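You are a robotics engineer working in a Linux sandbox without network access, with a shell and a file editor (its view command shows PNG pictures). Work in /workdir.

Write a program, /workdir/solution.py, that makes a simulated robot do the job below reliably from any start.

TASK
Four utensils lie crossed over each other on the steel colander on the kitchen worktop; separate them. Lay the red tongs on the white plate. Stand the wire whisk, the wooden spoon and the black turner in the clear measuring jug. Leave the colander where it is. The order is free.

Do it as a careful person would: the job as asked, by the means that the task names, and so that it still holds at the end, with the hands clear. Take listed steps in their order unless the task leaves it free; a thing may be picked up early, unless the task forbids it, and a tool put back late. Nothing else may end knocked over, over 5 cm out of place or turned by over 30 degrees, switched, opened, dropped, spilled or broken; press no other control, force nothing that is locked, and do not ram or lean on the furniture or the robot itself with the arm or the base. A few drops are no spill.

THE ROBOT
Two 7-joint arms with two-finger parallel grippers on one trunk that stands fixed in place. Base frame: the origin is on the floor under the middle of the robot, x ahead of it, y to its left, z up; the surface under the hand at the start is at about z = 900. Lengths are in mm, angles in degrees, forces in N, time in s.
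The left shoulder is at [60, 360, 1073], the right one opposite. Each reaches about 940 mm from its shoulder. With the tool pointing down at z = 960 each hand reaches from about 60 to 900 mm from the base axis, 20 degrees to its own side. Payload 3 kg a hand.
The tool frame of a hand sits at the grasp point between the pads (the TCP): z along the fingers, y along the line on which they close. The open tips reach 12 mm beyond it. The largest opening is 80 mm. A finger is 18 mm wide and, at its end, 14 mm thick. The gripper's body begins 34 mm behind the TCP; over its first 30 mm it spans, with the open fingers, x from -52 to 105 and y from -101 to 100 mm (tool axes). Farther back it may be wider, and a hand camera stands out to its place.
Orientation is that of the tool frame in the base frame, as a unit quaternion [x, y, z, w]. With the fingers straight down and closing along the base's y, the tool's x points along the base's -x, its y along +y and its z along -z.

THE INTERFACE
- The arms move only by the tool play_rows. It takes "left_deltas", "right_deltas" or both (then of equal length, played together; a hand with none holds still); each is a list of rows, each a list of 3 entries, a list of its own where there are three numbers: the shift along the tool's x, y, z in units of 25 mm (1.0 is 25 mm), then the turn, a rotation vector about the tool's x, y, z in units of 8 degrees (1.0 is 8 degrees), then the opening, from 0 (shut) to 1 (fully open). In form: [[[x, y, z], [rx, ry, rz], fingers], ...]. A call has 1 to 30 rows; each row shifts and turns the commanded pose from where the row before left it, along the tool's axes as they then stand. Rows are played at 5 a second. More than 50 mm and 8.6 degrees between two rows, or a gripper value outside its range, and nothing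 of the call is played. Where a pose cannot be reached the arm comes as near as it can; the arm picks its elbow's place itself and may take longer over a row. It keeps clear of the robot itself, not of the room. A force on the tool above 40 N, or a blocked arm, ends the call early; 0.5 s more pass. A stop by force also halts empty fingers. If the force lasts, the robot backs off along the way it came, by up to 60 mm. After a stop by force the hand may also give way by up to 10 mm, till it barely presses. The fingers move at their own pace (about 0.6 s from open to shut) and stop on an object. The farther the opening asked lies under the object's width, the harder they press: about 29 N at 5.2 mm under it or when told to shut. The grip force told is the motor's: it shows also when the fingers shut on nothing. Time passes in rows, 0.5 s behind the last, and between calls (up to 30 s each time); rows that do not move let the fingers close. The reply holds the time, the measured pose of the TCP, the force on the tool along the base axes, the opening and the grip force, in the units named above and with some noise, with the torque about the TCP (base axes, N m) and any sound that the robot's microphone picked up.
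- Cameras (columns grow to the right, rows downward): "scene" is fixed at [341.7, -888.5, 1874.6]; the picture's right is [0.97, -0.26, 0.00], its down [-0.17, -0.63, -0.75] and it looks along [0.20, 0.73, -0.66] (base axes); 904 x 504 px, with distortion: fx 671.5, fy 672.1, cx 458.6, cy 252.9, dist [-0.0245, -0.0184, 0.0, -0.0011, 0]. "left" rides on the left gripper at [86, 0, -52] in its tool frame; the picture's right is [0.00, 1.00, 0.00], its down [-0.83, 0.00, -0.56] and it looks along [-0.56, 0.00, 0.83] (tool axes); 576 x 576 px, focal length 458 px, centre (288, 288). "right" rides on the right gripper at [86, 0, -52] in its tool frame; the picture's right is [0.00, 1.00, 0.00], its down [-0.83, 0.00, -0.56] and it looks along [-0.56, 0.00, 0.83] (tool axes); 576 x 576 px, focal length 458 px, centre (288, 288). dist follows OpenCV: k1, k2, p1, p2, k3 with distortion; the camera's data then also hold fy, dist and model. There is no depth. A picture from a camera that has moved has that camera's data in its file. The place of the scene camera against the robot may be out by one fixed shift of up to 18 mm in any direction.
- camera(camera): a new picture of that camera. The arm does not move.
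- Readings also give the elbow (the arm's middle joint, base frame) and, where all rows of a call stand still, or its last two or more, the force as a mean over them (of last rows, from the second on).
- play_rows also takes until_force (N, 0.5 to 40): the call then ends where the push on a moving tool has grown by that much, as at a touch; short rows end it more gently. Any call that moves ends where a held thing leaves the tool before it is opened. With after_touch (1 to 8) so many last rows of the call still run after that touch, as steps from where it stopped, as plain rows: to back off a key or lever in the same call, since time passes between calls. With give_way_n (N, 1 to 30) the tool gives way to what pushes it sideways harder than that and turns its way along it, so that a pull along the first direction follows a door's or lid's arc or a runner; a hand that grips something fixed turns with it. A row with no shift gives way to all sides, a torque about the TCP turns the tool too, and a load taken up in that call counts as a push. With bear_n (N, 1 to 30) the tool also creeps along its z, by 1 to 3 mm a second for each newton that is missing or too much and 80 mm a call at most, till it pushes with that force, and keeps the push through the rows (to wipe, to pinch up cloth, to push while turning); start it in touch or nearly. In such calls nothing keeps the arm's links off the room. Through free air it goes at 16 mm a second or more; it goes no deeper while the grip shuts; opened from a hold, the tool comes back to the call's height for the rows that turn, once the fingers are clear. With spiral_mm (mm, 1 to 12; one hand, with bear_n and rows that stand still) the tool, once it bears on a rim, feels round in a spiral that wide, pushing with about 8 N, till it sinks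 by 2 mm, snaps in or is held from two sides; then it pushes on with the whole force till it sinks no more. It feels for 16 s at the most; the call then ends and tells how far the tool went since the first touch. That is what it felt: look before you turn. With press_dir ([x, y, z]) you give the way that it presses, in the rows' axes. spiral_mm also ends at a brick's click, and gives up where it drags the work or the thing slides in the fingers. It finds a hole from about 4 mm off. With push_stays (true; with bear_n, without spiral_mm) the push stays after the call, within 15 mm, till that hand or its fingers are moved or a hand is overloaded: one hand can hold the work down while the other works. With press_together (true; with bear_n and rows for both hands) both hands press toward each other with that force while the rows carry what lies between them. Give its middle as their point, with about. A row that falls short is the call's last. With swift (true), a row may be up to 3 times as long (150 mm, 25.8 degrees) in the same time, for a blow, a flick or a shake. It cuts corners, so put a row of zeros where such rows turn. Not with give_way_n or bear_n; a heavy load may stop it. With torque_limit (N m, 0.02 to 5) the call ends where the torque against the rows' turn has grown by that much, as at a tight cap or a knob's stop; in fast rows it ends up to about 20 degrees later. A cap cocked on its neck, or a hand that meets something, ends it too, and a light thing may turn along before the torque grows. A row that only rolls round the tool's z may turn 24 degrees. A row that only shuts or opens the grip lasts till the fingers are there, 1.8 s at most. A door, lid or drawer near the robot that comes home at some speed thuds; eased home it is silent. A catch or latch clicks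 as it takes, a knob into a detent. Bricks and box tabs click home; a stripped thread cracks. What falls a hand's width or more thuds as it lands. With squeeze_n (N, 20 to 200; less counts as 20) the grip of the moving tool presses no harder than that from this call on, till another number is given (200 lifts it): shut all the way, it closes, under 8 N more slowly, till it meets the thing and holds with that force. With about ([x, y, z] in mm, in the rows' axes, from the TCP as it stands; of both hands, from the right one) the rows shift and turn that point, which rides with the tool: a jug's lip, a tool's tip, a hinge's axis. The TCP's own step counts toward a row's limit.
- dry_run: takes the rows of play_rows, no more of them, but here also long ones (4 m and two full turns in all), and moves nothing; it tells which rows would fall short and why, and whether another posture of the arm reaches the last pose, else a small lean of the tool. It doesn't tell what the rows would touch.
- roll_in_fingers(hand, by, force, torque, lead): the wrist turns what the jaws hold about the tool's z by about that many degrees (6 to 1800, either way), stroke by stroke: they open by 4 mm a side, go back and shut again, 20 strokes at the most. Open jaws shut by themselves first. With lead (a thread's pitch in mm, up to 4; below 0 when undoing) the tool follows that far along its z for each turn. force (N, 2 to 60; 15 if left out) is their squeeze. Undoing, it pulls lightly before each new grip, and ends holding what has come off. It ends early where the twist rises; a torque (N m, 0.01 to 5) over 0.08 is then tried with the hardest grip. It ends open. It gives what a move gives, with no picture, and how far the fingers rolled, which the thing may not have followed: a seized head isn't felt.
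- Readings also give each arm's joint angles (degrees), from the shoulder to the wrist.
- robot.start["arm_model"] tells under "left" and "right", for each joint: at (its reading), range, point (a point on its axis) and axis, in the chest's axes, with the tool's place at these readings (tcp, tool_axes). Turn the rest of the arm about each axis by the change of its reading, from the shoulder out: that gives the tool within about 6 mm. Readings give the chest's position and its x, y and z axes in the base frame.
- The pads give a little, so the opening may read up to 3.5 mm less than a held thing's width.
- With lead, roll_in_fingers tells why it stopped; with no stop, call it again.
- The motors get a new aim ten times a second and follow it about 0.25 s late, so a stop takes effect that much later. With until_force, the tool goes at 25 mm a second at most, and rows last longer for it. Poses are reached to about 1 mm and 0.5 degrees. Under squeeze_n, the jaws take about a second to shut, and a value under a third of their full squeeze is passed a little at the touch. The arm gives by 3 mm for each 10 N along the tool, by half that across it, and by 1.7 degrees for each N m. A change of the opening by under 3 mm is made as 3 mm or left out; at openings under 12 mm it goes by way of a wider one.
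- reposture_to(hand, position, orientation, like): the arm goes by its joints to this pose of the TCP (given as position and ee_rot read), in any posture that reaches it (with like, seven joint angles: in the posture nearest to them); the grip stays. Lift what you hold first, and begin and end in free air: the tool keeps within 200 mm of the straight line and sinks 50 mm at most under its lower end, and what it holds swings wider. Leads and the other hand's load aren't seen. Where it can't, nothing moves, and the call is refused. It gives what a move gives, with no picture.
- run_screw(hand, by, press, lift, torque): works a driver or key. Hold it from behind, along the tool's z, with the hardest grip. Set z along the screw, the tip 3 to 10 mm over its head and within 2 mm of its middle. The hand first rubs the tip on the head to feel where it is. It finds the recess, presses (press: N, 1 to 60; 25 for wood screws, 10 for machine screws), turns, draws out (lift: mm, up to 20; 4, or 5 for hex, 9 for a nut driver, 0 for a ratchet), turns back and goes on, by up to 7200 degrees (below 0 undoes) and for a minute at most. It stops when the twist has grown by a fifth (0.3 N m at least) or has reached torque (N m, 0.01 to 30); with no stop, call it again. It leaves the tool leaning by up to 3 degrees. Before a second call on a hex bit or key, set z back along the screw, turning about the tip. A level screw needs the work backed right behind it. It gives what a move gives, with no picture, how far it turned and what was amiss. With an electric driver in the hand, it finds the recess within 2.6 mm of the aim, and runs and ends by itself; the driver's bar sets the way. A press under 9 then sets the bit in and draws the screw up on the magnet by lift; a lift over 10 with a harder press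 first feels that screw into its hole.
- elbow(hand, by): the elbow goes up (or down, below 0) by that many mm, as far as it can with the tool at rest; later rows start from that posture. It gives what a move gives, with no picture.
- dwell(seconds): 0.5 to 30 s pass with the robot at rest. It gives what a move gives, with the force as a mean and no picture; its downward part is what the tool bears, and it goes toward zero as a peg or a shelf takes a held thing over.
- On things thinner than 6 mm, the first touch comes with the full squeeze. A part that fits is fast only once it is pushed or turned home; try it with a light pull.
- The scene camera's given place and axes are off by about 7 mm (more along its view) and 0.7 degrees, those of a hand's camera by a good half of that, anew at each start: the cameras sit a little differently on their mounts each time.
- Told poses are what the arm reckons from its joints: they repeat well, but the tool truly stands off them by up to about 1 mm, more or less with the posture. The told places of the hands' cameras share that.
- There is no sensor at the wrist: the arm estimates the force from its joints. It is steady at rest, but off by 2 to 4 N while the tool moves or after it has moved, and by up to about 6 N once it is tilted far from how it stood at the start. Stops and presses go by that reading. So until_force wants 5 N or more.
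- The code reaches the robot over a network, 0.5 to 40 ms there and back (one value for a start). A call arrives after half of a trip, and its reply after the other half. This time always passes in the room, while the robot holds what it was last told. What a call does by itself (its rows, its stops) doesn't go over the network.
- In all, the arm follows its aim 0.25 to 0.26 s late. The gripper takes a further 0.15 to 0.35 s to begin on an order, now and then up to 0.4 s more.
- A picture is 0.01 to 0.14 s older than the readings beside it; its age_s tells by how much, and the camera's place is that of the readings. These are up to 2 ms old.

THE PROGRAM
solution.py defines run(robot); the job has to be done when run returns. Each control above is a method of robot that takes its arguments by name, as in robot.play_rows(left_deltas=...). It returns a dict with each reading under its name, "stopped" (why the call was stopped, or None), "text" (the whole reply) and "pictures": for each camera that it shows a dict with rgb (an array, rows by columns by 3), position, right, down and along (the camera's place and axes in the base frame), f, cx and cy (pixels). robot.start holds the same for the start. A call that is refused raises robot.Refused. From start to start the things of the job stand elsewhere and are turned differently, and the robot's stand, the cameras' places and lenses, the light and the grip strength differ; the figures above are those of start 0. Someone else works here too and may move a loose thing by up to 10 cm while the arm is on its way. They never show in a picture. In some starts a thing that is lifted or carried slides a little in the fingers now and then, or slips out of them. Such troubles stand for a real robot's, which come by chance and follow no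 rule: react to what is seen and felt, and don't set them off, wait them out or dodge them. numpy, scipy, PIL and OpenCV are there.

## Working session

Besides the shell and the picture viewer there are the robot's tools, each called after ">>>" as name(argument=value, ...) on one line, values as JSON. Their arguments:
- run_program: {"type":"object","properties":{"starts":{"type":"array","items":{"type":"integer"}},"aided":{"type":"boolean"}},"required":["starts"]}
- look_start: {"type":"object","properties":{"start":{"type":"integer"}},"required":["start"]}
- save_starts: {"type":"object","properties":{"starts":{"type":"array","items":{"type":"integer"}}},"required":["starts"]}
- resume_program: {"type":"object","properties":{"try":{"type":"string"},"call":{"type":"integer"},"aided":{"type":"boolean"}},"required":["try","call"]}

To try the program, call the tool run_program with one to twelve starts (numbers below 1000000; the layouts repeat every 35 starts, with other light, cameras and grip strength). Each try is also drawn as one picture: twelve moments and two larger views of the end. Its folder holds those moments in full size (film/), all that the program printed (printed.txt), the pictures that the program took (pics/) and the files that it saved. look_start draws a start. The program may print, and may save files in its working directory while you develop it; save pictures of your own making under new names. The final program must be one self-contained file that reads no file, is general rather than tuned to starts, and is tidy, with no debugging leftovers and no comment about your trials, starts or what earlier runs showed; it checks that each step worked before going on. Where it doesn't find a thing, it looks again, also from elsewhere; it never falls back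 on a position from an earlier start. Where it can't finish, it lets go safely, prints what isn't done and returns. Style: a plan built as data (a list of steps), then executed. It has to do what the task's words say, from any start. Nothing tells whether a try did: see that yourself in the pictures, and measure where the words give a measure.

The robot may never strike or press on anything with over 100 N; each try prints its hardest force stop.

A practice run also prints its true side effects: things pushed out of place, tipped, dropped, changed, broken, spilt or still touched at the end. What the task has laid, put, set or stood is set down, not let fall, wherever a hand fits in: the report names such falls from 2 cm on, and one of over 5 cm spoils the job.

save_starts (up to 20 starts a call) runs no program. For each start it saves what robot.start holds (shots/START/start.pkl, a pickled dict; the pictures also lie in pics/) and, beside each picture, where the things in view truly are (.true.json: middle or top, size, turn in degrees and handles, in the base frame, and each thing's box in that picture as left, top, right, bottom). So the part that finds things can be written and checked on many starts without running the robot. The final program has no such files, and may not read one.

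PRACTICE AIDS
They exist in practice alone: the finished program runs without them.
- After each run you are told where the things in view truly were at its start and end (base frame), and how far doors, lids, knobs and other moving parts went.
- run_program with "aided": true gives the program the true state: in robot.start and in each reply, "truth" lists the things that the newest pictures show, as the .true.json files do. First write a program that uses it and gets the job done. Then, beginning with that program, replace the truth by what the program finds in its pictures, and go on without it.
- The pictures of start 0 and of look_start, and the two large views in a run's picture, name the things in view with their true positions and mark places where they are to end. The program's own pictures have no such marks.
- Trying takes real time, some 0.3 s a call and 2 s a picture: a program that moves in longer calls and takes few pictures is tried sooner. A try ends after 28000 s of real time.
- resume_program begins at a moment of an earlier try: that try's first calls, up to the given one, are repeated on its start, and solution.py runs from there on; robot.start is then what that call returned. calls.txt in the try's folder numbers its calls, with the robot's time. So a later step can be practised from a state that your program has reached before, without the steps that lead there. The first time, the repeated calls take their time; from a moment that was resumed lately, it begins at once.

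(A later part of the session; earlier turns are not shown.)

View /workdir/v/ov.png

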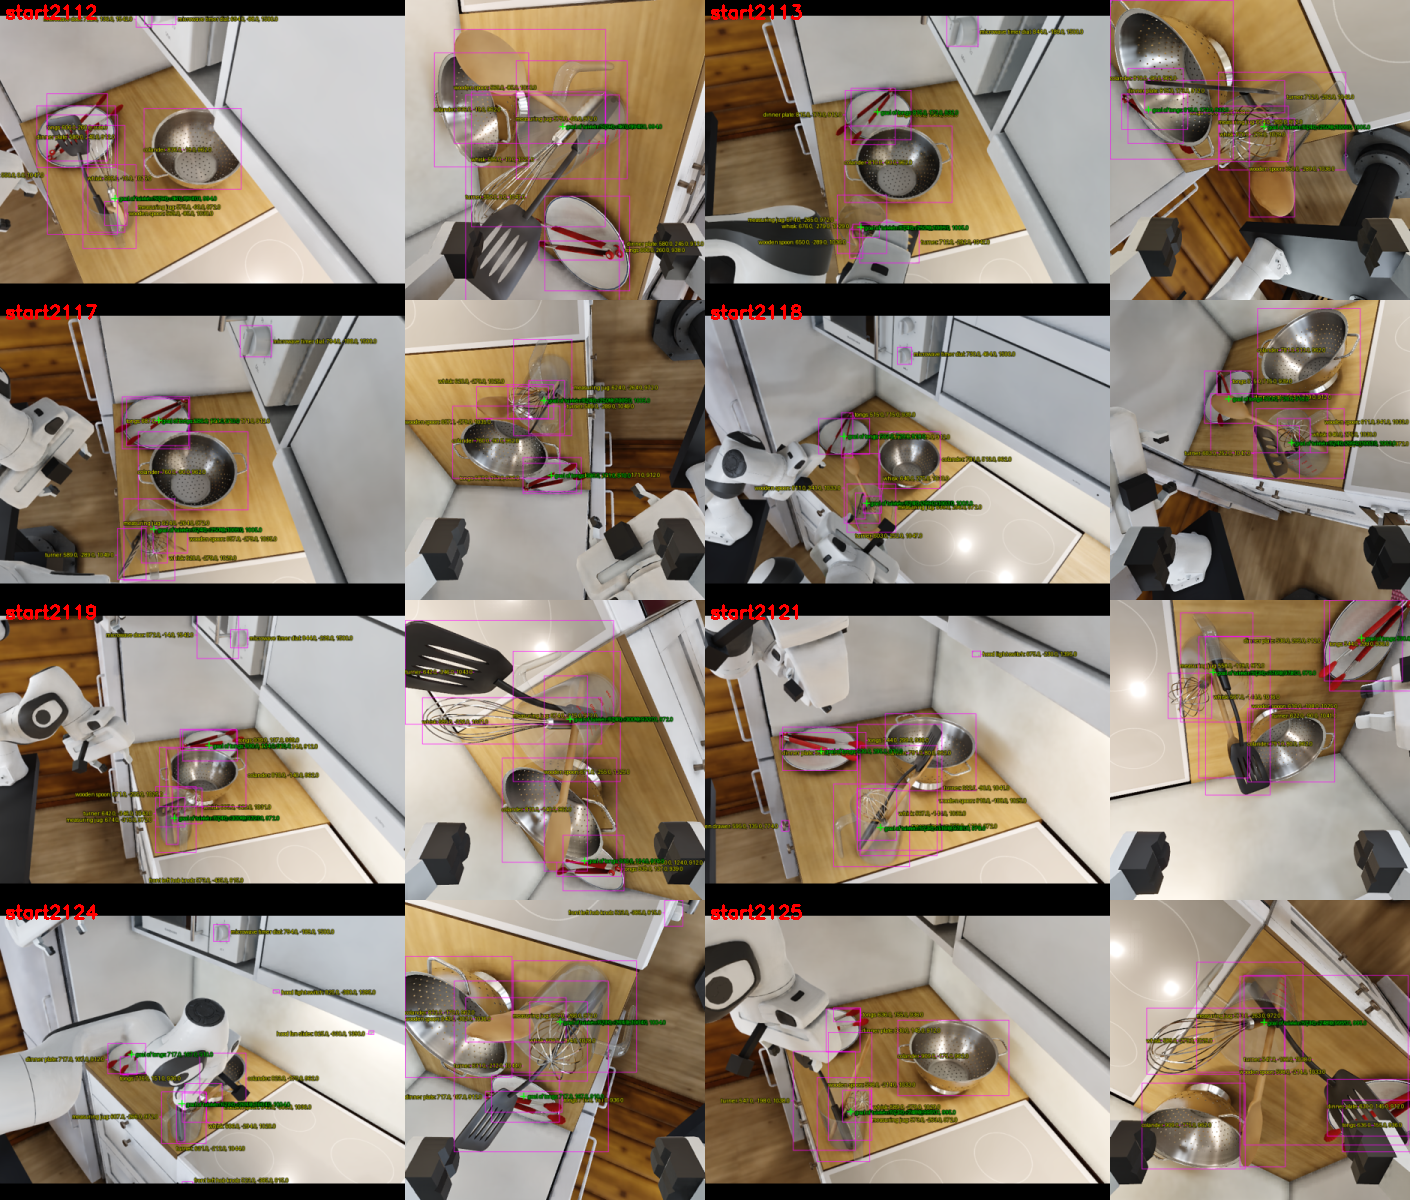

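>>> run_program(starts=[2126,2128,2131,2132,2123,2122,2130,2134], aided=false)

```text
start 2126: the program ran to its end; ended at 433 s after 221 calls; force stops 0; side effects: none; picture: runs/036_start2126/film.png
truly, at the start (base frame, mm): tongs middle [735.0, -135.0, 1048.0], turned -90.0 degrees; dinner plate middle [680.0, 95.0, 912.0], turned -90.0 degrees; whisk middle [849.0, -137.0, 1044.0], turned -79.0 degrees; measuring jug middle [612.0, -332.0, 972.0], turned -2.0 degrees; wooden spoon middle [760.0, -190.0, 1032.0], turned 0.0 degrees; turner middle [761.0, -101.0, 1032.0], turned 0.0 degrees; colander middle [760.0, -140.0, 962.0], turned 0.0 degrees; microwave timer dial middle [794.0, -239.0, 1500.0], turned to 0.0 degrees (shut 0.0, open 300.0)
truly, at the end (base frame, mm): tongs middle [686.0, 76.0, 939.0], turned -129.0 degrees; dinner plate middle [680.0, 95.0, 912.0], turned -90.0 degrees; whisk middle [583.0, -360.0, 1030.0], turned -118.0 degrees; measuring jug middle [612.0, -331.0, 972.0], turned -1.0 degrees; wooden spoon middle [634.0, -317.0, 1030.0], turned 6.0 degrees; turner middle [534.0, -336.0, 1041.0], turned -151.0 degrees; colander middle [760.0, -140.0, 962.0], turned 0.0 degrees; microwave door middle [822.0, -14.0, 1542.0], turned to 0.0 degrees (shut 0.0, open 100.0); microwave timer dial middle [794.0, -239.0, 1500.0], turned to 0.0 degrees (shut 0.0, open 300.0); front left hob knob middle [523.0, -435.0, 815.0], turned to 0.0 degrees (shut 0.0, open 240.0); back left hob knob middle [523.0, -490.0, 815.0], turned to 0.0 degrees (shut 0.0, open 240.0); oven function knob middle [522.0, -558.0, 818.0], turned to 0.0 degrees (shut 0.0, open 120.0)
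truly, parts that move: microwave timer dial turns from 0 (shut) to 300 (open) degrees: 0 at the start, 0 to 0 on the way, 0 at the end; front left hob knob turns from 0 (shut) to 240 (open) degrees: 0 at the start, 0 to 0 on the way, 0 at the end; back left hob knob turns from 0 (shut) to 240 (open) degrees: 0 at the start, 0 to 0 on the way, 0 at the end; oven function knob turns from 0 (shut) to 120 (open) degrees: 0 at the start, 0 to 0 on the way, 0 at the end; microwave door turns from 0 (shut) to 100 (open) degrees: 0 at the start, 0 to 0 on the way, 0 at the end; top kitchen drawer slides from 0 (shut) to 410 (open) mm: 0 at the start, 0 to 0 on the way, 0 at the end; hood light switch turns from -7 (shut) to 7 (open) degrees: 7 at the start, 7 to 7 on the way, 7 at the end; oven temperature knob turns from 0 (shut) to 250 (open) degrees: 0 at the start, 0 to 0 on the way, 0 at the end
All four utensils are in place.

start 2128: the program ran to its end; ended at 652 s after 333 calls; force stops 0; side effects: none; picture: runs/036_start2128/film.png
truly, at the start (base frame, mm): tongs middle [847.0, -233.0, 1048.0], turned -91.0 degrees; dinner plate middle [680.0, 145.0, 912.0], turned -90.0 degrees; whisk middle [941.0, -238.0, 1049.0], turned -93.0 degrees; measuring jug middle [624.0, -266.0, 972.0], turned -166.0 degrees; wooden spoon middle [871.0, -289.0, 1032.0], turned -1.0 degrees; turner middle [874.0, -199.0, 1032.0], turned -2.0 degrees; colander middle [872.0, -238.0, 962.0], turned -1.0 degrees; microwave door middle [822.0, 36.0, 1542.0], turned to 0.0 degrees (shut 0.0, open 100.0)
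truly, at the end (base frame, mm): tongs middle [699.0, 146.0, 939.0], turned -49.0 degrees; dinner plate middle [680.0, 145.0, 912.0], turned -90.0 degrees; whisk middle [642.0, -296.0, 1028.0], turned -82.0 degrees; measuring jug middle [624.0, -266.0, 972.0], turned -166.0 degrees; wooden spoon middle [658.0, -226.0, 1031.0], turned 79.0 degrees; turner middle [619.0, -212.0, 1045.0], turned 85.0 degrees; colander middle [872.0, -238.0, 962.0], turned -1.0 degrees; microwave door middle [822.0, 36.0, 1542.0], turned to 0.0 degrees (shut 0.0, open 100.0); front left hob knob middle [523.0, -385.0, 815.0], turned to 0.0 degrees (shut 0.0, open 240.0)
truly, parts that move: microwave door turns from 0 (shut) to 100 (open) degrees: 0 at the start, 0 to 0 on the way, 0 at the end; front left hob knob turns from 0 (shut) to 240 (open) degrees: 0 at the start, 0 to 0 on the way, 0 at the end; back left hob knob turns from 0 (shut) to 240 (open) degrees: 0 at the start, 0 to 0 on the way, 0 at the end; oven function knob turns from 0 (shut) to 120 (open) degrees: 0 at the start, 0 to 0 on the way, 0 at the end; top kitchen drawer slides from 0 (shut) to 410 (open) mm: 0 at the start, 0 to 0 on the way, 0 at the end; hood light switch turns from -7 (shut) to 7 (open) degrees: 7 at the start, 7 to 7 on the way, 7 at the end; hood fan slider slides from 0 (shut) to 60 (open) mm: 0 at the start, 0 to 0 on the way, 0 at the end; oven temperature knob turns from 0 (shut) to 250 (open) degrees: 0 at the start, 0 to 0 on the way, 0 at the end
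Planning anew: the spoon was laid down for a new grasp.
Planning anew: the turner was laid down for a new grasp.
All four utensils are in place.

start 2131: the program ran to its end; ended at 528 s after 244 calls; force stops 0; side effects: none; picture: runs/036_start2131/film.png
truly, at the start (base frame, mm): tongs middle [735.0, -85.0, 1048.0], turned -90.0 degrees; dinner plate middle [707.0, 159.0, 912.0], turned 178.0 degrees; whisk middle [849.0, -87.0, 1044.0], turned -79.0 degrees; measuring jug middle [624.0, -265.0, 972.0], turned -90.0 degrees; wooden spoon middle [760.0, -140.0, 1032.0], turned 0.0 degrees; turner middle [761.0, -51.0, 1032.0], turned 0.0 degrees; colander middle [760.0, -90.0, 962.0], turned 0.0 degrees; microwave door middle [822.0, 36.0, 1542.0], turned to 0.0 degrees (shut 0.0, open 100.0); microwave timer dial middle [794.0, -189.0, 1500.0], turned to 0.0 degrees (shut 0.0, open 300.0)
truly, at the end (base frame, mm): tongs middle [707.0, 142.0, 939.0], turned -140.0 degrees; dinner plate middle [707.0, 159.0, 912.0], turned 178.0 degrees; whisk middle [618.0, -282.0, 1029.0], turned -99.0 degrees; measuring jug middle [623.0, -265.0, 972.0], turned -90.0 degrees; wooden spoon middle [622.0, -205.0, 1026.0], turned 83.0 degrees; turner middle [609.0, -195.0, 1043.0], turned 80.0 degrees; colander middle [760.0, -90.0, 962.0], turned 0.0 degrees; microwave timer dial middle [794.0, -189.0, 1500.0], turned to 0.0 degrees (shut 0.0, open 300.0); front left hob knob middle [523.0, -385.0, 815.0], turned to 0.0 degrees (shut 0.0, open 240.0)
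truly, parts that move: microwave door turns from 0 (shut) to 100 (open) degrees: 0 at the start, 0 to 0 on the way, 0 at the end; microwave timer dial turns from 0 (shut) to 300 (open) degrees: 0 at the start, 0 to 0 on the way, 0 at the end; front left hob knob turns from 0 (shut) to 240 (open) degrees: 0 at the start, 0 to 0 on the way, 0 at the end; back left hob knob turns from 0 (shut) to 240 (open) degrees: 0 at the start, 0 to 0 on the way, 0 at the end; oven function knob turns from 0 (shut) to 120 (open) degrees: 0 at the start, 0 to 0 on the way, 0 at the end; microwave power dial turns from 0 (shut) to 180 (open) degrees: 180 at the start, 180 to 180 on the way, 180 at the end; top kitchen drawer slides from 0 (shut) to 410 (open) mm: 0 at the start, 0 to 0 on the way, 0 at the end; hood light switch turns from -7 (shut) to 7 (open) degrees: 7 at the start, 7 to 7 on the way, 7 at the end
All four utensils are in place.

start 2132: the program ran to its end; ended at 1035 s after 334 calls; force stops 0; side effects: none; picture: runs/036_start2132/film.png
truly, at the start (base frame, mm): tongs middle [735.0, -35.0, 1048.0], turned -90.0 degrees; dinner plate middle [680.0, 195.0, 912.0], turned -90.0 degrees; whisk middle [849.0, -37.0, 1044.0], turned -79.0 degrees; measuring jug middle [688.0, -231.0, 972.0], turned 177.0 degrees; wooden spoon middle [760.0, -90.0, 1032.0], turned 0.0 degrees; turner middle [761.0, -1.0, 1032.0], turned 0.0 degrees; colander middle [760.0, -40.0, 962.0], turned 0.0 degrees; microwave timer dial middle [794.0, -139.0, 1500.0], turned to 0.0 degrees (shut 0.0, open 300.0); microwave door middle [822.0, 86.0, 1542.0], turned to 0.0 degrees (shut 0.0, open 100.0)
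truly, at the end (base frame, mm): tongs middle [683.0, 179.0, 939.0], turned -131.0 degrees; dinner plate middle [680.0, 195.0, 912.0], turned -90.0 degrees; whisk middle [619.0, -529.0, 926.0], turned 175.0 degrees; measuring jug middle [689.0, -231.0, 972.0], turned 177.0 degrees; wooden spoon middle [696.0, -271.0, 1030.0], turned -109.0 degrees; turner middle [666.0, -273.0, 1039.0], turned -117.0 degrees; colander middle [760.0, -40.0, 962.0], turned 0.0 degrees; microwave timer dial middle [794.0, -139.0, 1500.0], turned to 0.0 degrees (shut 0.0, open 300.0); microwave door middle [822.0, 86.0, 1542.0], turned to 0.0 degrees (shut 0.0, open 100.0)
truly, parts that move: microwave timer dial turns from 0 (shut) to 300 (open) degrees: 0 at the start, 0 to 0 on the way, 0 at the end; microwave door turns from 0 (shut) to 100 (open) degrees: 0 at the start, 0 to 0 on the way, 0 at the end; fridge door turns from 0 (shut) to 82 (open) degrees: 0 at the start, 0 to 0 on the way, 0 at the end; front left hob knob turns from 0 (shut) to 240 (open) degrees: 0 at the start, 0 to 0 on the way, 0 at the end; back left hob knob turns from 0 (shut) to 240 (open) degrees: 0 at the start, 0 to 0 on the way, 0 at the end; oven function knob turns from 0 (shut) to 120 (open) degrees: 0 at the start, 0 to 0 on the way, 0 at the end; top kitchen drawer slides from 0 (shut) to 410 (open) mm: 0 at the start, 0 to 0 on the way, 0 at the end; middle kitchen drawer slides from 0 (shut) to 410 (open) mm: 0 at the start, 0 to 0 on the way, 0 at the end
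Trouble in put: the whisk slipped out of the fingers.
Trouble in choose_route: the whisk is not in sight.
Trouble in choose_route: the whisk is not in sight.
Trouble in choose_route: the whisk is not in sight.
Trouble in choose_route: the whisk is not in sight.
Trouble in choose_route: the whisk is not in sight.
Not done: whisk to the jug

start 2123: the program ran to its end; ended at 526 s after 252 calls; force stops 0; side effects: none; picture: runs/036_start2123/film.png
truly, at the start (base frame, mm): tongs middle [735.0, -35.0, 1048.0], turned -90.0 degrees; dinner plate middle [668.0, 220.0, 912.0], turned -9.0 degrees; whisk middle [849.0, -37.0, 1044.0], turned -79.0 degrees; measuring jug middle [624.0, -215.0, 972.0], turned -90.0 degrees; wooden spoon middle [760.0, -90.0, 1032.0], turned 0.0 degrees; turner middle [761.0, -1.0, 1032.0], turned 0.0 degrees; colander middle [760.0, -40.0, 962.0], turned 0.0 degrees; microwave timer dial middle [794.0, -139.0, 1500.0], turned to 0.0 degrees (shut 0.0, open 300.0); microwave door middle [822.0, 86.0, 1542.0], turned to 0.0 degrees (shut 0.0, open 100.0)
truly, at the end (base frame, mm): tongs middle [684.0, 226.0, 939.0], turned -40.0 degrees; dinner plate middle [668.0, 220.0, 912.0], turned -9.0 degrees; whisk middle [617.0, -229.0, 1029.0], turned -80.0 degrees; measuring jug middle [624.0, -214.0, 972.0], turned -90.0 degrees; wooden spoon middle [593.0, -232.0, 1034.0], turned -99.0 degrees; turner middle [663.0, -246.0, 1046.0], turned -70.0 degrees; colander middle [760.0, -40.0, 962.0], turned 0.0 degrees; microwave timer dial middle [794.0, -139.0, 1500.0], turned to 0.0 degrees (shut 0.0, open 300.0); microwave power dial middle [794.0, -139.0, 1590.0], turned to 180.0 degrees (shut 0.0,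 open 180.0); microwave door middle [822.0, 86.0, 1542.0], turned to 0.0 degrees (shut 0.0, open 100.0); front left hob knob middle [523.0, -335.0, 815.0], turned to 0.0 degrees (shut 0.0, open 240.0); back left hob knob middle [523.0, -390.0, 815.0], turned to 0.0 degrees (shut 0.0, open 240.0); oven function knob middle [522.0, -458.0, 818.0], turned to 0.0 degrees (shut 0.0, open 120.0)
truly, parts that move: microwave timer dial turns from 0 (shut) to 300 (open) degrees: 0 at the start, 0 to 0 on the way, 0 at the end; microwave door turns from 0 (shut) to 100 (open) degrees: 0 at the start, 0 to 0 on the way, 0 at the end; front left hob knob turns from 0 (shut) to 240 (open) degrees: 0 at the start, 0 to 0 on the way, 0 at the end; back left hob knob turns from 0 (shut) to 240 (open) degrees: 0 at the start, 0 to 0 on the way, 0 at the end; oven function knob turns from 0 (shut) to 120 (open) degrees: 0 at the start, 0 to 0 on the way, 0 at the end; microwave power dial turns from 0 (shut) to 180 (open) degrees: 180 at the start, 180 to 180 on the way, 180 at the end; top kitchen drawer slides from 0 (shut) to 410 (open) mm: 0 at the start, 0 to 0 on the way, 0 at the end; middle kitchen drawer slides from 0 (shut) to 410 (open) mm: 0 at the start, 0 to 0 on the way, 0 at the end
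All four utensils are in place.

start 2122: the program ran to its end; ended at 958 s after 387 calls; force stops 0; side effects: whisk on the floor; picture: runs/036_start2122/film.png
truly, at the start (base frame, mm): tongs middle [891.0, 16.0, 1048.0], turned 180.0 degrees; dinner plate middle [630.0, 145.0, 912.0], turned -90.0 degrees; whisk middle [888.0, -98.0, 1044.0], turned -169.0 degrees; measuring jug middle [595.0, -150.0, 972.0], turned -122.0 degrees; wooden spoon middle [837.0, -9.0, 1032.0], turned -90.0 degrees; turner middle [926.0, -10.0, 1032.0], turned -91.0 degrees; colander middle [886.0, -9.0, 962.0], turned -90.0 degrees; microwave door middle [772.0, 36.0, 1542.0], turned to 0.0 degrees (shut 0.0, open 100.0); hood light switch middle [775.0, -380.0, 1395.0], turned to 7.0 degrees (shut -7.0, open 7.0)
truly, at the end (base frame, mm): tongs middle [647.0, 145.0, 939.0], turned -50.0 degrees; dinner plate middle [630.0, 145.0, 912.0], turned -90.0 degrees; measuring jug middle [597.0, -148.0, 972.0], turned -122.0 degrees; wooden spoon middle [580.0, -169.0, 1032.0], turned -101.0 degrees; turner middle [637.0, -85.0, 1032.0], turned 58.0 degrees; colander middle [886.0, -11.0, 962.0], turned -91.0 degrees; microwave door middle [772.0, 36.0, 1542.0], turned to 0.0 degrees (shut 0.0, open 100.0); hood light switch middle [775.0, -380.0, 1395.0], turned to 7.0 degrees (shut -7.0, open 7.0)
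truly, parts that move: microwave door turns from 0 (shut) to 100 (open) degrees: 0 at the start, 0 to 0 on the way, 0 at the end; hood light switch turns from -7 (shut) to 7 (open) degrees: 7 at the start, 7 to 7 on the way, 7 at the end; front left hob knob turns from 0 (shut) to 240 (open) degrees: 0 at the start, 0 to 0 on the way, 0 at the end; back left hob knob turns from 0 (shut) to 240 (open) degrees: 0 at the start, 0 to 0 on the way, 0 at the end; oven function knob turns from 0 (shut) to 120 (open) degrees: 0 at the start, 0 to 0 on the way, 0 at the end; top kitchen drawer slides from 0 (shut) to 410 (open) mm: 0 at the start, 0 to 0 on the way, 0 at the end; middle kitchen drawer slides from 0 (shut) to 410 (open) mm: 0 at the start, 0 to 0 on the way, 0 at the end; microwave timer dial turns from 0 (shut) to 300 (open) degrees: 0 at the start, 0 to 0 on the way, 0 at the end
Planning anew: in the jug, the whisk would bar the way to the turner.
Trouble in lift: the left arm was stopped: stopped (right hand): the held thing left the tool; the commanded pose is now the measured one.
Trouble in put: the whisk slipped out of the fingers.
Planning anew: in the jug, the spoon would bar the way to the turner.
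Planning anew: it is hard to reach the turner.
Planning anew: the spoon was laid down for a new grasp.
Trouble in choose_route: the whisk is not in sight.
Trouble in choose_route: the whisk is not in sight.
Trouble in choose_route: the whisk is not in sight.
Planning anew: it is hard to reach the whisk.
Trouble in choose_route: no hand can take the whisk to the jug now.
Not done: whisk to the jug

start 2130: the program ran to its end; ended at 687 s after 356 calls; force stops 0; side effects: none; picture: runs/036_start2130/film.png
truly, at the start (base frame, mm): tongs middle [846.0, -135.0, 1048.0], turned -83.0 degrees; dinner plate middle [680.0, 145.0, 912.0], turned -90.0 degrees; whisk middle [959.0, -123.0, 1043.0], turned -74.0 degrees; measuring jug middle [624.0, -265.0, 972.0], turned -90.0 degrees; wooden spoon middle [878.0, -186.0, 1032.0], turned 7.0 degrees; turner middle [868.0, -98.0, 1032.0], turned 6.0 degrees; colander middle [872.0, -137.0, 962.0], turned 7.0 degrees; microwave timer dial middle [794.0, -189.0, 1500.0], turned to 0.0 degrees (shut 0.0, open 300.0); microwave door middle [822.0, 36.0, 1542.0], turned to 0.0 degrees (shut 0.0, open 100.0)
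truly, at the end (base frame, mm): tongs middle [701.0, 145.0, 939.0], turned -49.0 degrees; dinner plate middle [680.0, 145.0, 912.0], turned -90.0 degrees; whisk middle [606.0, -270.0, 1032.0], turned -116.0 degrees; measuring jug middle [623.0, -264.0, 972.0], turned -91.0 degrees; wooden spoon middle [665.0, -239.0, 1032.0], turned 42.0 degrees; turner middle [649.0, -197.0, 1040.0], turned 45.0 degrees; colander middle [872.0, -137.0, 962.0], turned 7.0 degrees; microwave timer dial middle [794.0, -189.0, 1500.0], turned to 0.0 degrees (shut 0.0, open 300.0); microwave door middle [822.0, 36.0, 1542.0], turned to 0.0 degrees (shut 0.0, open 100.0); front left hob knob middle [523.0, -385.0, 815.0], turned to 0.0 degrees (shut 0.0, open 240.0)
truly, parts that move: microwave timer dial turns from 0 (shut) to 300 (open) degrees: 0 at the start, 0 to 0 on the way, 0 at the end; microwave door turns from 0 (shut) to 100 (open) degrees: 0 at the start, 0 to 0 on the way, 0 at the end; front left hob knob turns from 0 (shut) to 240 (open) degrees: 0 at the start, 0 to 0 on the way, 0 at the end; back left hob knob turns from 0 (shut) to 240 (open) degrees: 0 at the start, 0 to 0 on the way, 0 at the end; oven function knob turns from 0 (shut) to 120 (open) degrees: 0 at the start, 0 to 0 on the way, 0 at the end; top kitchen drawer slides from 0 (shut) to 410 (open) mm: 0 at the start, 0 to 0 on the way, 0 at the end; middle kitchen drawer slides from 0 (shut) to 410 (open) mm: 0 at the start, 0 to 0 on the way, 0 at the end; oven temperature knob turns from 0 (shut) to 250 (open) degrees: 0 at the start, 0 to 0 on the way, 0 at the end
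Planning anew: it is hard to reach the whisk.
Planning anew: the whisk was laid down for a new grasp.
Planning anew: the turner was laid down for a new grasp.
All four utensils are in place.

start 2134: the program ran to its end; ended at 710 s after 363 calls; force stops 0; side effects: none; picture: runs/036_start2134/film.png
truly, at the start (base frame, mm): tongs middle [877.0, -140.0, 1048.0], turned 6.0 degrees; dinner plate middle [730.0, 195.0, 912.0], turned -90.0 degrees; whisk middle [867.0, -26.0, 1044.0], turned 17.0 degrees; measuring jug middle [674.0, -215.0, 972.0], turned -90.0 degrees; wooden spoon middle [928.0, -109.0, 1032.0], turned 96.0 degrees; turner middle [840.0, -117.0, 1032.0], turned 95.0 degrees; colander middle [879.0, -114.0, 962.0], turned 96.0 degrees; microwave door middle [872.0, 86.0, 1542.0], turned to 0.0 degrees (shut 0.0, open 100.0)
truly, at the end (base frame, mm): tongs middle [730.0, 211.0, 936.0], turned 29.0 degrees; dinner plate middle [730.0, 195.0, 912.0], turned -90.0 degrees; whisk middle [678.0, -230.0, 1031.0], turned -118.0 degrees; measuring jug middle [674.0, -215.0, 972.0], turned -90.0 degrees; wooden spoon middle [658.0, -152.0, 1037.0], turned 69.0 degrees; turner middle [674.0, -138.0, 1034.0], turned 78.0 degrees; colander middle [879.0, -114.0, 962.0], turned 95.0 degrees; microwave door middle [872.0, 86.0, 1542.0], turned to 0.0 degrees (shut 0.0, open 100.0); hood fan slider middle [875.0, -580.0, 1390.0], slid to 0.0 (shut 0.0, open 60.0); front left hob knob middle [573.0, -335.0, 815.0], turned to 0.0 degrees (shut 0.0, open 240.0); back left hob knob middle [573.0, -390.0, 815.0], turned to 0.0 degrees (shut 0.0, open 240.0)
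truly, parts that move: microwave door turns from 0 (shut) to 100 (open) degrees: 0 at the start, 0 to 0 on the way, 0 at the end; front left hob knob turns from 0 (shut) to 240 (open) degrees: 0 at the start, 0 to 0 on the way, 0 at the end; back left hob knob turns from 0 (shut) to 240 (open) degrees: 0 at the start, 0 to 0 on the way, 0 at the end; oven function knob turns from 0 (shut) to 120 (open) degrees: 0 at the start, 0 to 0 on the way, 0 at the end; top kitchen drawer slides from 0 (shut) to 410 (open) mm: 0 at the start, 0 to 0 on the way, 0 at the end; fridge door turns from 0 (shut) to 82 (open) degrees: 0 at the start, 0 to 0 on the way, 0 at the end; middle kitchen drawer slides from 0 (shut) to 410 (open) mm: 0 at the start, 0 to 0 on the way, 0 at the end; hood fan slider slides from 0 (shut) to 60 (open) mm: 0 at the start, 0 to 0 on the way, 0 at the end
Planning anew: the whisk was laid down for a new grasp.
Planning anew: it is hard to reach the spoon.
Planning anew: the spoon was laid down for a new grasp.
All four utensils are in place.
```

```bash
cd /workdir && sed -n 1,520p solution.py
```

```text
"""Clear four utensils off a colander: the tongs onto the plate, the others into the measuring jug.

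Lengths are in mm and angles in degrees.  Poses are 4 x 4 matrices in the robot's base frame.
"""
from collections import Counter, defaultdict
from dataclasses import dataclass, field, replace
from functools import cache
from itertools import product

import cv2
import numpy as np
from scipy.spatial.transform import Rotation

HANDS = ("left", "right")
CAMERAS = (*HANDS, "scene")
OTHER = {"left": "right", "right": "left"}
UP = np.array([0.0, 0.0, 1.0])


class Trouble(Exception):
    """A step did not work out; the message says why."""


class Change(Trouble):
    """Things are not as the plan took them to be, but they are in sight: a new plan is all that it takes."""


class Astray(Trouble):
    """An arm has come to another posture than was planned."""


# ---------------------------------------------------------------------------------- geometry

def dot(a, b):
    return np.einsum("...i,...i->...", a, b)


def unit(v):
    return v / np.sqrt(dot(v, v) + 1e-18)[..., None]


def heading(angle):
    a = np.radians(angle)
    return np.stack([np.cos(a), np.sin(a), np.zeros_like(a)], -1)


def turn(axes, *angles):
    """Rotation matrices from Euler angles, which may be arrays."""
    angles = np.stack(np.broadcast_arrays(*angles), -1).astype(float)
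    flat = Rotation.from_euler(axes, angles.reshape(-1, len(axes)), degrees=True).as_matrix()
    return flat.reshape(angles.shape[:-1] + (3, 3))


def pose(position=(0, 0, 0), rotation=np.eye(3)):
    position = np.asarray(position, float)
    out = np.zeros(np.broadcast_shapes(position.shape[:-1], rotation.shape[:-2]) + (4, 4))
    out[..., :3, :3], out[..., :3, 3], out[..., 3, 3] = rotation, position, 1
    return out


def inverse(poses):
    back = np.swapaxes(poses[..., :3, :3], -1, -2)
    return pose(-(back @ poses[..., :3, 3:])[..., 0], back)


def apply(poses, points):
    """Points (n, 3) carried by poses (..., 4, 4): (..., n, 3)."""
    return points @ np.swapaxes(poses[..., :3, :3], -1, -2) + poses[..., None, :3, 3]


def shifted(poses, offset):
    return pose(poses[..., :3, 3] + offset, poses[..., :3, :3])


def angle_between(a, b):
    return np.degrees(np.arccos(np.clip(dot(unit(a), unit(b)), -1, 1)))


def realigned(old, new):
    """The pose old with the origin and the x axis of new, turned no more than that takes."""
    return pose(new[:3, 3], Rotation.align_vectors([new[:3, 0]], [old[:3, 0]])[0].as_matrix() @ old[:3, :3])


def on_axis(at, *distances):
    """Points along the x axis of a pose."""
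    return at[:3, 3] + np.outer(distances, at[:3, 0])


def grid(*axes):
    """All combinations of the values along the axes, one flat array for each axis."""
    return [a.ravel() for a in np.meshgrid(*axes, indexing="ij")]


def in_batches(function, rows, size):
    """function(rows), worked out for so many rows at a time to spare memory."""
    return np.concatenate([function(rows[first:first + size]) for first in range(0, max(len(rows), 1), size)])


def beads(start, end, radius, count):
    """A row of balls (x, y, z, radius)."""
    return [(*p, radius) for p in np.linspace(start, end, count)]


# ---------------------------------------------------------------------------------- the arms

UPPER_ARM, FOREARM, ELBOW_OFFSET, WRIST_OFFSET, TOOL_LENGTH = 316.0, 384.0, 82.5, 88.0, 207.0
LINKS = [(0, 0, 0), (0, 0, -1), (0, UPPER_ARM, 1), (ELBOW_OFFSET, 0, 1),      # offset, length, sine of the twist
         (-ELBOW_OFFSET, FOREARM, -1), (0, 0, 1), (WRIST_OFFSET, 0, 1)]
FLANGE = pose((0, 0, TOOL_LENGTH), turn("z", 180))
JOINT_SENSE = {"left": np.array([-1, 1, -1, -1, -1, -1, -1]), "right": np.array([1, 1, 1, -1, 1, -1, 1])}
JOINT_ZERO = np.array([0, 0, 0, 0, 0, 180, 0])

# Balls that cover each link of the right arm, in that link's frame.  The left arm is its mirror image.
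LINK_BALLS = [
    beads((0, 0, -290), (0, 0, -120), 75, 3) + [(0, -70, 0, 62)],
    [(0, 0, 0, 66), (0, 0, 70, 62), (0, -110, 0, 62), (0, -180, 0, 62)],
    [(0, 0, -80, 62), (40, 25, -35, 60), (82, 55, 0, 58)],
    [(0, 0, 0, 60), (0, 0, 55, 58), (-45, 45, 25, 60), (-82, 95, 0, 62)],
    [(0, 0, -230, 62), (0, 25, -185, 58), (0, 60, -145, 42), (0, 82, -105, 36), (0, 88, -60, 38),
     (0, 78, 0, 54), (0, 35, 0, 54)],
    [(0, 0, 5, 54), (45, 5, 0, 54), (88, 38, 0, 52), (88, -15, 0, 52)],
    [(0, 0, 80, 50)] + beads((0, -55, 82), (0, 55, 82), 34, 2),
]
# The gripper's body, the block on its back and the camera on its stalk, in the tool frame.
HAND_BALLS = np.array(
    beads((0, -86, -52), (0, 86, -52), 20, 11) + beads((0, -76, -80), (0, 76, -80), 33, 6)
    + beads((-40, 0, -66), (-40, 0, -92), 20, 2) + [(90, 0, -56, 25)] + beads((68, 0, -70), (42, 0, -88), 13, 3))


def finger_balls(opening):
    side = [(x, y, 9, 3) for x in (-6.5, 6.5) for y in (2.5, 11.5)]
    side += [(x, y, z, r) for x in (-3, 3) for y, z, r in ((7, 4, 8), (8, -6, 9), (12, -18, 11), (15, -29, 12))]
    return np.array([(x, s * (opening / 2 + y), z, r) for s in (-1, 1) for x, y, z, r in side])


class Arm:
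    """Kinematics of one arm.  Joint angles are as the robot reads them, and may come in batches."""

    def __init__(self, hand, start):
        model = start["arm_model"][hand]
        self.hand = hand
        self.sense = JOINT_SENSE[hand]
        self.shoulder = np.add(start["chest position"], model["point"][0])
        self.low, self.high = np.array(model["range"], float).T
        side = -1 if hand == "left" else 1
        self.centres = [np.array(link)[:, :3] * ((1, 1, side) if i % 2 else (1, side, 1))
                        for i, link in enumerate(LINK_BALLS)]

    def frames(self, joints):
        """The frames of the seven links and of the tool."""
        q = np.radians(np.asarray(joints, float) * self.sense + JOINT_ZERO)
        cos, sin = np.cos(q), np.sin(q)
        out = np.empty(q.shape[:-1] + (8, 4, 4))
        last = pose(self.shoulder)
        for i, (offset, length, twist) in enumerate(LINKS):
            step = np.zeros(q.shape[:-1] + (4, 4))
            across, along = (2, 1) if twist else (1, 2)
            step[..., 0, 0], step[..., 0, 1], step[..., 0, 3], step[..., 3, 3] = cos[..., i], -sin[..., i], offset, 1
            step[..., across, 0], step[..., across, 1] = (twist or 1) * sin[..., i], (twist or 1) * cos[..., i]
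            step[..., along, 2], step[..., along, 3] = -twist or 1, (-twist or 1) * length
            last = out[..., i, :, :] = last @ step
        out[..., 7, :, :] = last @ FLANGE
        return out

    def tool(self, joints):
        return self.frames(joints)[..., 7, :, :]

    def balls(self, joints):
        """The centres of the links' balls, and the tool's pose."""
        frames = self.frames(joints)
        parts = [apply(frames[..., i, :, :], centres) for i, centres in enumerate(self.centres)]
        return np.concatenate(parts, -2), frames[..., 7, :, :]

    def slack(self, joints):
        """How far the nearest joint is from its stop."""
        return np.minimum(joints - self.low, self.high - joints).min(-1)

    def postures(self, tools, step=6.0, slack=7.0):
        """Postures that reach the tool poses, swept over the last joint: (index of the pose, joints)."""
        index, last = grid(np.arange(len(tools)), np.arange(self.low[6] + slack, self.high[6] - slack, step))
        flange = (tools @ inverse(FLANGE))[index]
        q7 = np.radians(last * self.sense[6])[:, None]
        x6, y6 = np.cos(q7) * flange[:, :3, 0] - np.sin(q7) * flange[:, :3, 1], -flange[:, :3, 2]
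        reach = flange[:, :3, 3] - WRIST_OFFSET * x6 - self.shoulder
        l1, l2 = np.hypot(UPPER_ARM, ELBOW_OFFSET), np.hypot(FOREARM, ELBOW_OFFSET)
        stretched = np.arctan2(ELBOW_OFFSET, UPPER_ARM) + np.arctan2(ELBOW_OFFSET, FOREARM)
        found = []
        with np.errstate(invalid="ignore"):
            q4 = -stretched - np.arccos((dot(reach, reach) - l1 ** 2 - l2 ** 2) / (2 * l1 * l2))
            s4, c4 = np.sin(q4)[:, None], np.cos(q4)[:, None]
            side = UPPER_ARM * s4 + ELBOW_OFFSET * (c4 - 1)
            ahead = UPPER_ARM * c4 - ELBOW_OFFSET * s4 + FOREARM
            rx, ry = dot(reach, x6), dot(reach, y6)
            for wrist in (1, -1):
                q6 = np.arctan2(rx, ry) + wrist * np.arccos(ahead[:, 0] / np.hypot(rx, ry))
                s6, c6 = np.sin(q6)[:, None], np.cos(q6)[:, None]
                y4, x5 = s6 * x6 + c6 * y6, c6 * x6 - s6 * y6
                x4 = (reach - ahead * y4) / side
                z4 = np.cross(x4, y4)
                q5 = np.arctan2(-dot(x5, z4), dot(x5, x4))
                x3, z3 = c4 * x4 - s4 * y4, s4 * x4 + c4 * y4
                for k in (1, -1):
                    q = np.stack([np.arctan2(k * z3[:, 1], k * z3[:, 0]), k * np.arccos(z3[:, 2]),
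                                  np.arctan2(-k * z4[:, 2], -k * x3[:, 2]), q4, q5, q6, q7[:, 0]], -1)
                    q = ((np.degrees(q) - JOINT_ZERO) * self.sense - self.low) % 360 + self.low
                    good = (self.slack(q) >= slack) & (q[:, 3] > np.degrees(stretched) + slack)
                    found.append((index[good], q[good]))
        return np.concatenate([f[0] for f in found]), np.concatenate([f[1] for f in found])

    def follow(self, joints, tools):
        """The posture that the least joint motion gives for nearby tool poses, and whether it gets there."""
        q = np.array(joints, float)
        for _ in range(10):
            frames = self.frames(q)
            tool = frames[..., 7, :, :]
            twist = np.cross(tool[..., :3, :3], tools[..., :3, :3], axis=-2).sum(-1) / 2
            error = np.concatenate([(tools[..., :3, 3] - tool[..., :3, 3]) / 300, twist], -1)
            if np.abs(error).max(initial=0) < 3e-4:
                break
            axes = frames[..., :7, :3, 2] * self.sense[:, None]
            lever = (tool[..., None, :3, 3] - frames[..., :7, :3, 3]) / 300
            jac = np.concatenate([np.cross(axes, lever), axes], -1)
            gram = np.swapaxes(jac, -1, -2) @ jac + 1e-3 * np.eye(6)
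            change = np.degrees(jac @ np.linalg.solve(gram, error[..., None]))[..., 0]
            change /= np.maximum(np.abs(change).max(-1, keepdims=True) / 12, 1)
            q = np.clip(q + change, self.low + 1, self.high - 1)
        return q, np.abs(error).max(-1) < 4e-3


# ---------------------------------------------------------------------------------- the things

TOP = 900.0                                     # height of the worktop
WORKTOP = (-588.0, -603.0)                      # its front edge (x) and its edge at the hob (y)
# Kitchen frame: origin under the corner of the back wall and the side panel, x into the wall, y into the panel.
FURNITURE = np.array([
    [(-610, -3000, 0), (500, 0, TOP)], [(-650, -3000, 0), (500, 0, 885)],         # worktop and hob, knobs below
    [(-4, -3000, 0), (500, 1500, 3000)], [(-3000, -3000, 0), (500, -1500, 3000)],  # walls
    [(-604, -2, 0), (500, 1500, 3000)], [(-658, 18, 0), (500, 1500, 3000)],       # side panel, fridge
    [(-700, 52, 0), (-600, 98, 1300)],                                            # fridge handles
    [(-334, -3000, 1387), (500, 0, 3000)], [(-380, -3000, 1425), (500, 0, 3000)],  # cupboard and hood, microwave
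    [(-450, -3000, 1650), (500, -560, 3000)], [(-3000, -3000, 0), (500, 1500, 760)]], float)
UNSEEN_THINGS = np.array([(-640, -1100, 0), (0, 0, 1100)], float)                 # shunned till they are found
TRUNK = np.array(beads((-20, 0, 1100), (-20, 0, 1600), 110, 6))                   # the robot's own, in the base frame

RIM_RADIUS = 118.0                              # the colander; its ears lie along its own x
COLANDER_WALL = np.array([(0, 922), (48, 922), (82, 946), (103, 980), (111, 1022), (RIM_RADIUS - 2, 1023)], float)
COLANDER_EARS = np.array([b for s in (-1, 1) for b in beads((145 * s, -26, 1021), (145 * s, 26, 1021), 5, 7)
                          + beads((120 * s, -30, 1021), (140 * s, -30, 1021), 5, 3)
                          + beads((120 * s, 30, 1021), (140 * s, 30, 1021), 5, 3)])
COLANDER_BULK = np.array([(*60 * heading(way)[:2], 975, 44) for way in np.arange(0.0, 360, 45)])
UNSEEN_PILE = np.array([(*r * heading(way)[:2], 1050, 45) for r in (50, 115, 180) for way in np.arange(0.0, 360, 20)])
JUG_FOOT, JUG_MOUTH, JUG_FLOOR, JUG_RIM = 49.5, 59.5, 905.0, 1045.0       # its handle lies along its own x
JUG_WALL = np.array([(0, JUG_FLOOR - 2), (JUG_FOOT - 1, JUG_FLOOR - 2), (JUG_MOUTH - 1, JUG_RIM - 2)])
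JUG_HANDLE = np.array(beads((68, 0, 1032), (94, 0, 1028), 11, 3) + beads((96, 0, 1010), (96, 0, 935), 11, 5)
                      + [(-64, 0, 1038, 8)])
PLATE_RADIUS, PLATE_RIM = 115.0, 924.0
PLATE_WALL = np.array([(0, 906), (70, 906), (PLATE_RADIUS - 2, PLATE_RIM - 2)])
VESSELS = {"colander": (COLANDER_WALL, COLANDER_EARS), "jug": (JUG_WALL, JUG_HANDLE), "plate": (PLATE_WALL, None)}


@dataclass
class Utensil:
    """In a utensil's frame x runs from the handle's end to the head, and z is up when it lies flat."""
    length: float
    balance: float          # where its weight acts
    slope: float            # by how much the head stands up on a flat top
    is_round: bool          # whether the fingers may come from any side
    balls: np.ndarray
    grips: list             # places for the fingers: (x, z, width)
    faces: tuple = (0,)     # the turns about x in which it can lie, as far as they differ


def tongs_balls(spread):
    arms = [b for s in (-1, 1) for z in (-5, 5)
            for b in beads((40, 6 * s, z), (226, s * (4 + 0.77 * spread), z), 6, 14)]
    heads = [b for s in (-1, 1) for z in (-7, 7)
             for b in beads((238, s * (4 + 0.82 * spread), z), (278, s * (4 + spread), z), 8, 4)]
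    return np.array([(8, 0, 0, 9), (25, 0, -7, 10), (25, 0, 7, 10)] + arms + heads)


UTENSILS = {
    "tongs": Utensil(287, 130, 0, False, tongs_balls(28), [(x, 0, 10 + 0.21 * x) for x in range(55, 216, 10)]),
    "whisk": Utensil(
        293, 130, 4.7, True,
        np.array([(4, 0, 0, 5)] + beads((17, 0, 0), (112, 0, 0), 10.5, 9)
                 + [(x, 0, 0, r) for x, r in ((126, 9), (140, 11), (155, 14), (172, 18), (190, 22), (212, 26),
                                              (235, 29), (252, 29), (272, 21))]),
        [(x, 0, 20) for x in range(28, 109, 10)]
        + [(x, 0, w) for x, w in ((140, 20), (152, 24), (164, 30), (175, 37), (190, 44), (202, 48), (215, 52),
                                  (230, 56), (240, 58), (250, 58))]),
    "spoon": Utensil(
        299, 165, 0.5, True,
        np.array(beads((6, 0, 0), (214, 0, 0), 6.5, 22)
                 + [(x, y * w, 2, 8) for x, w in ((228, 8), (243, 14), (258, 16), (274, 14), (289, 5))
                    for y in (-1, 0, 1)]),
        [(x, 0, 12) for x in range(21, 205, 10)] + [(258, 1, 48)]),
    "turner": Utensil(
        327, 150, 1.0, False,
        np.array([b for y in (-4, 4) for b in beads((9, y, 0), (117, y, 2), 7.5, 10)]
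                 + beads((128, 0, 4), (190, 0, 6), 5, 8) + beads((199, 0, 5), (226, 0, -2), 5, 4)
                 + [(x, y * w, -5, 6) for x, w in ((238, 20), (252, 32), (270, 32), (288, 32), (305, 32), (321, 30))
                    for y in (-1, -0.5, 0, 0.5, 1)]),
        [(x, 1, 21) for x in range(22, 115, 10)] + [(x, 5, 9.5) for x in range(141, 202, 10)], (0, 180)),
}


@dataclass
class Layout:
    """Where things are known to be."""
    kitchen: np.ndarray = None
    things: dict = field(default_factory=dict)

# ---------------------------------------------------------------------------------- clearances

FAR = 60.0                                      # gaps are not measured beyond this
LINK_RADII = np.array([b[3] for link in LINK_BALLS for b in link], float)
LINK_OF_BALL = np.array([i for i, link in enumerate(LINK_BALLS) for _ in link])
LINK_SPARE = 6.0                                # the links keep this much more room than the hand


def ball_gap(points, balls):
    """Distance of points (..., 3) from a set of balls."""
    def exact(some):
        square = dot(some, some)[:, None] - 2 * some @ own.T + dot(own, own)
        return (np.sqrt(np.maximum(square, 0)) - balls[:, 3]).min(1)

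    centre = balls[:, :3].mean(0)
    flat, own = points.reshape(-1, 3) - centre, balls[:, :3] - centre
    gap = np.linalg.norm(flat, axis=1) - (np.linalg.norm(own, axis=1) + balls[:, 3]).max()
    near = gap < FAR + 70
    gap[near] = in_batches(exact, flat[near], 1000)
    return gap.reshape(points.shape[:-1])


def vessel_gap(points, centre, wall):
    """Distance of points from a thin round vessel whose wall is given as (radius, height) corners."""
    r, z = np.hypot(points[..., 0] - centre[0], points[..., 1] - centre[1]), points[..., 2]
    gap = np.maximum(r - wall[:, 0].max(), z - wall[:, 1].max())
    near = gap < FAR + 70
    spot = np.stack([r[near], z[near]], -1)[:, None] - wall[:-1]
    run = np.diff(wall, axis=0)
    share = np.clip(dot(spot, run) / dot(run, run), 0, 1)
    gap[near] = np.linalg.norm(spot - share[..., None] * run, axis=-1).min(1)
    return gap - 2


def free_sight(kitchen, eyes, sights):
    """At what multiple of each sight (..., 3) from its eye the furniture begins."""
    local = inverse(kitchen)
    eyes, sights = eyes @ local[:3, :3].T + local[:3, 3], sights @ local[:3, :3].T + 1e-9
    sides = (FURNITURE + [[15], [-15]] - eyes[..., None, None, :]) / sights[..., None, None, :]
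    near, far = sides.min(-2).max(-1), sides.max(-2).min(-1)
    return np.where((near > 0) & (near < far), near, 9999).min(-1)


def placed(balls, at):
    return np.column_stack([apply(at, balls[:, :3]), balls[:, 3]])


@dataclass
class Obstacles:
    """What a moving arm and its load must keep clear of."""
    kitchen: np.ndarray
    vessels: list = field(default_factory=list)      # (centre, wall)
    clusters: list = field(default_factory=list)     # arrays of balls
    boxes: tuple = tuple(FURNITURE)

    def gap(self, points, radii):
        """The least gap of each set of balls (..., n, 3)."""
        local = ((points - self.kitchen[:3, 3]) @ self.kitchen[:3, :3]).astype(np.float32)
        x, y, z = (np.ascontiguousarray(local[..., i]) for i in range(3))
        gap = np.full(points.shape[:-1], np.inf, np.float32)
        for low, high in np.array(self.boxes, np.float32):
            out = [np.maximum(np.maximum(a - v, v - b), 0) for v, a, b in zip((x, y, z), low, high)]
            np.minimum(gap, out[0] ** 2 + out[1] ** 2 + out[2] ** 2, out=gap)
        gap = np.sqrt(gap)
        for centre, wall in self.vessels:
            gap = np.minimum(gap, vessel_gap(points, centre, wall))
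        for balls in self.clusters:
            gap = np.minimum(gap, ball_gap(points, balls))
        return np.minimum((gap - radii).min(-1), FAR)

    def gap_at(self, poses, balls):
        gap = in_batches(lambda some: self.gap(apply(some, balls[:, :3]), balls[:, 3]), poses.reshape(-1, 4, 4), 400)
        return gap.reshape(poses.shape[:-2])


def surroundings(layout, without=(), extra=()):
    """The obstacles of a layout, leaving out the things named."""
    obstacles = Obstacles(layout.kitchen, [], [TRUNK, *extra])
    for name, (wall, handles) in VESSELS.items():
        at = layout.things.get(name)
        if at is None:
            obstacles.boxes += (UNSEEN_THINGS,)
            continue
        if name not in without:
            obstacles.vessels.append((at[:2, 3], wall))
        if handles is not None:
            obstacles.clusters.append(placed(handles, at))
    if "colander" in layout.things and not without and layout.things.keys().isdisjoint(UTENSILS):
        obstacles.clusters.append(placed(UNSEEN_PILE, layout.things["colander"]))
    obstacles.clusters += [placed(UTENSILS[name].balls, at) for name, at in layout.things.items()
                           if name in UTENSILS and name not in without]
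    return obstacles


def hand_balls(opening):
    return np.concatenate([HAND_BALLS, finger_balls(opening)])


def elbow_room(arm, links):
    """As a gap, how far the elbow is from lying on its side below the wrist: the robot won't go to such postures."""
    elbow, wrist = (links[:, np.argmax(LINK_OF_BALL == link)] - arm.shoulder for link in (3, 5))
    across = unit(np.cross(wrist, UP))
    roll = np.degrees(np.arctan2(np.abs(dot(elbow, across)), dot(elbow, np.cross(across, unit(wrist)))))
    return np.maximum(3 * (73 - roll), 0.75 * (104 - (wrist - elbow)[:, 2]))


def link_gap(arm, joints, obstacles, carried):
    """The least gap of the links from the obstacles and from the carried balls (tool frame)."""
    def least(some):
        links, tools = arm.balls(some)
        moving, far_back = LINK_OF_BALL >= 2, LINK_OF_BALL <= 4
        seen_from_tool = (links[:, far_back] - tools[:, None, :3, 3]) @ tools[:, :3, :3]
        return np.min([obstacles.gap(links[:, moving], LINK_RADII[moving] + LINK_SPARE), elbow_room(arm, links),
                       (ball_gap(seen_from_tool, carried) - LINK_RADII[far_back]).min(-1)], 0)
    return in_batches(least, np.reshape(joints, (-1, 7)), 1000).reshape(np.shape(joints)[:-1])


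def full_gap(arm, joints, obstacles, carried):
    return np.minimum(link_gap(arm, joints, obstacles, carried), obstacles.gap_at(arm.tool(joints), carried))


# ---------------------------------------------------------------------------------- paths

JOINT_WEIGHT = np.array([1.0, 1.0, 0.8, 0.8, 0.5, 0.5, 0.35])
PATH_MARGIN = 22.0
SWAY, DROOP = 0.2, 0.25     # by how much a held utensil may swing and sink, for each mm from the fingers


def joint_distance(a, b):
    return np.linalg.norm((a - b) * JOINT_WEIGHT, axis=-1)


def joint_line(a, b):
    return np.linspace(a, b, int(joint_distance(a, b) / 0.7) + 2)


def find_path(arm, start, goal, free, rng, rounds):
    """Corners of a joint path on which free(joints) holds: two trees grown together, then cut short."""
    def reach(a, b):
        line = joint_line(a, b)[1:]
        good = free(line)
        return (b, True) if good.all() else (line[max(good.argmin() - 2, 0)] if good[:3].all() else None, False)

    def grow(tree, target, longest):
        near = int(joint_distance(np.array([node for node, _ in tree]), target).argmin())
        share = min(1.0, longest / max(joint_distance(tree[near][0], target), 1e-6))
        node, whole = reach(tree[near][0], tree[near][0] + share * (target - tree[near][0]))
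        if node is not None:
            tree.append((node, near))
        return node, whole and share == 1

    def branch(tree):
        nodes, i = [], len(tree) - 1
        while i >= 0:
            nodes.append(tree[i][0])
            i = tree[i][1]
        return nodes

    if reach(start, goal)[1]:
        return [start, goal]
    trees = [(start, -1)], [(goal, -1)]
    for k in range(rounds):
        spread = rng.uniform(4, 15 + 50 * k / rounds) / JOINT_WEIGHT
        targets = np.clip(start + rng.random((40, 1)) * (goal - start) + rng.normal(size=(40, 7)) * spread,
                          arm.low + 6, arm.high - 6)
        node, _ = grow(trees[k % 2], targets[free(targets).argmax()], 30)
        if node is not None and grow(trees[1 - k % 2], node, np.inf)[1]:
            break
    else:
        return None
    path = branch(trees[0])[::-1] + branch(trees[1])[1:]
    for _ in range(60):
        if len(path) < 3:
            break
        i, j = np.sort(rng.choice(len(path) - 1, 2, replace=False))
        a, b = (path[n] + rng.random() * (path[n + 1] - path[n]) for n in (i, j))
        if reach(a, b)[1]:
            path[i + 1:j + 1] = [a, b]
    corners = [path[0]]
    while len(path) > 1:
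        path = path[next((j for j in range(len(path) - 1, 1, -1) if reach(path[0], path[j])[1]), 1):]
        corners.append(path[0])
    return corners


def hanging(tools, name, in_hand):
    """The poses of a held utensil that has swung down between the pads."""
    (x, _, z), (down_x, _, down_z) = on_axis(in_hand, UTENSILS[name].balance)[0], -tools[:, 2, :3].T
    swing = np.degrees(np.arctan2(z * down_x - x * down_z, z * down_z + x * down_x))
    return tools @ pose(rotation=turn("y", swing * np.hypot(down_x, down_z))) @ in_hand


def load_room(tools, obstacles, name, in_hand, is_loose):
    """The gap that a held utensil keeps even if it turns in the fingers, and how well it is over the worktop.

    For one that is loose in them, also the gap that it keeps if it swings right down.
    """
    balls = placed(UTENSILS[name].balls, in_hand)
    points = apply(tools, balls[:, :3])
    points[..., 2] -= DROOP * np.linalg.norm((points - tools[:, None, :3, 3])[..., :2], axis=-1)
    swayed = balls[:, 3] + SWAY * np.maximum(np.linalg.norm(balls[:, :3], axis=1) - 110, 0)
    weight = apply(inverse(obstacles.kitchen) @ tools, on_axis(in_hand, UTENSILS[name].balance))[:, 0]
    room = [obstacles.gap(points, swayed) + PATH_MARGIN / 2, (weight[:, 0] - WORKTOP[0]) / 2]
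    return room + [obstacles.gap_at(hanging(tools, name, in_hand), UTENSILS[name].balls)] if is_loose else room


def safe_path(arm, start, goal, obstacles, carried, rng, held=None):
    """A joint path that keeps clear wherever its ends allow.  held: a utensil's name, pose in hand, looseness."""
```

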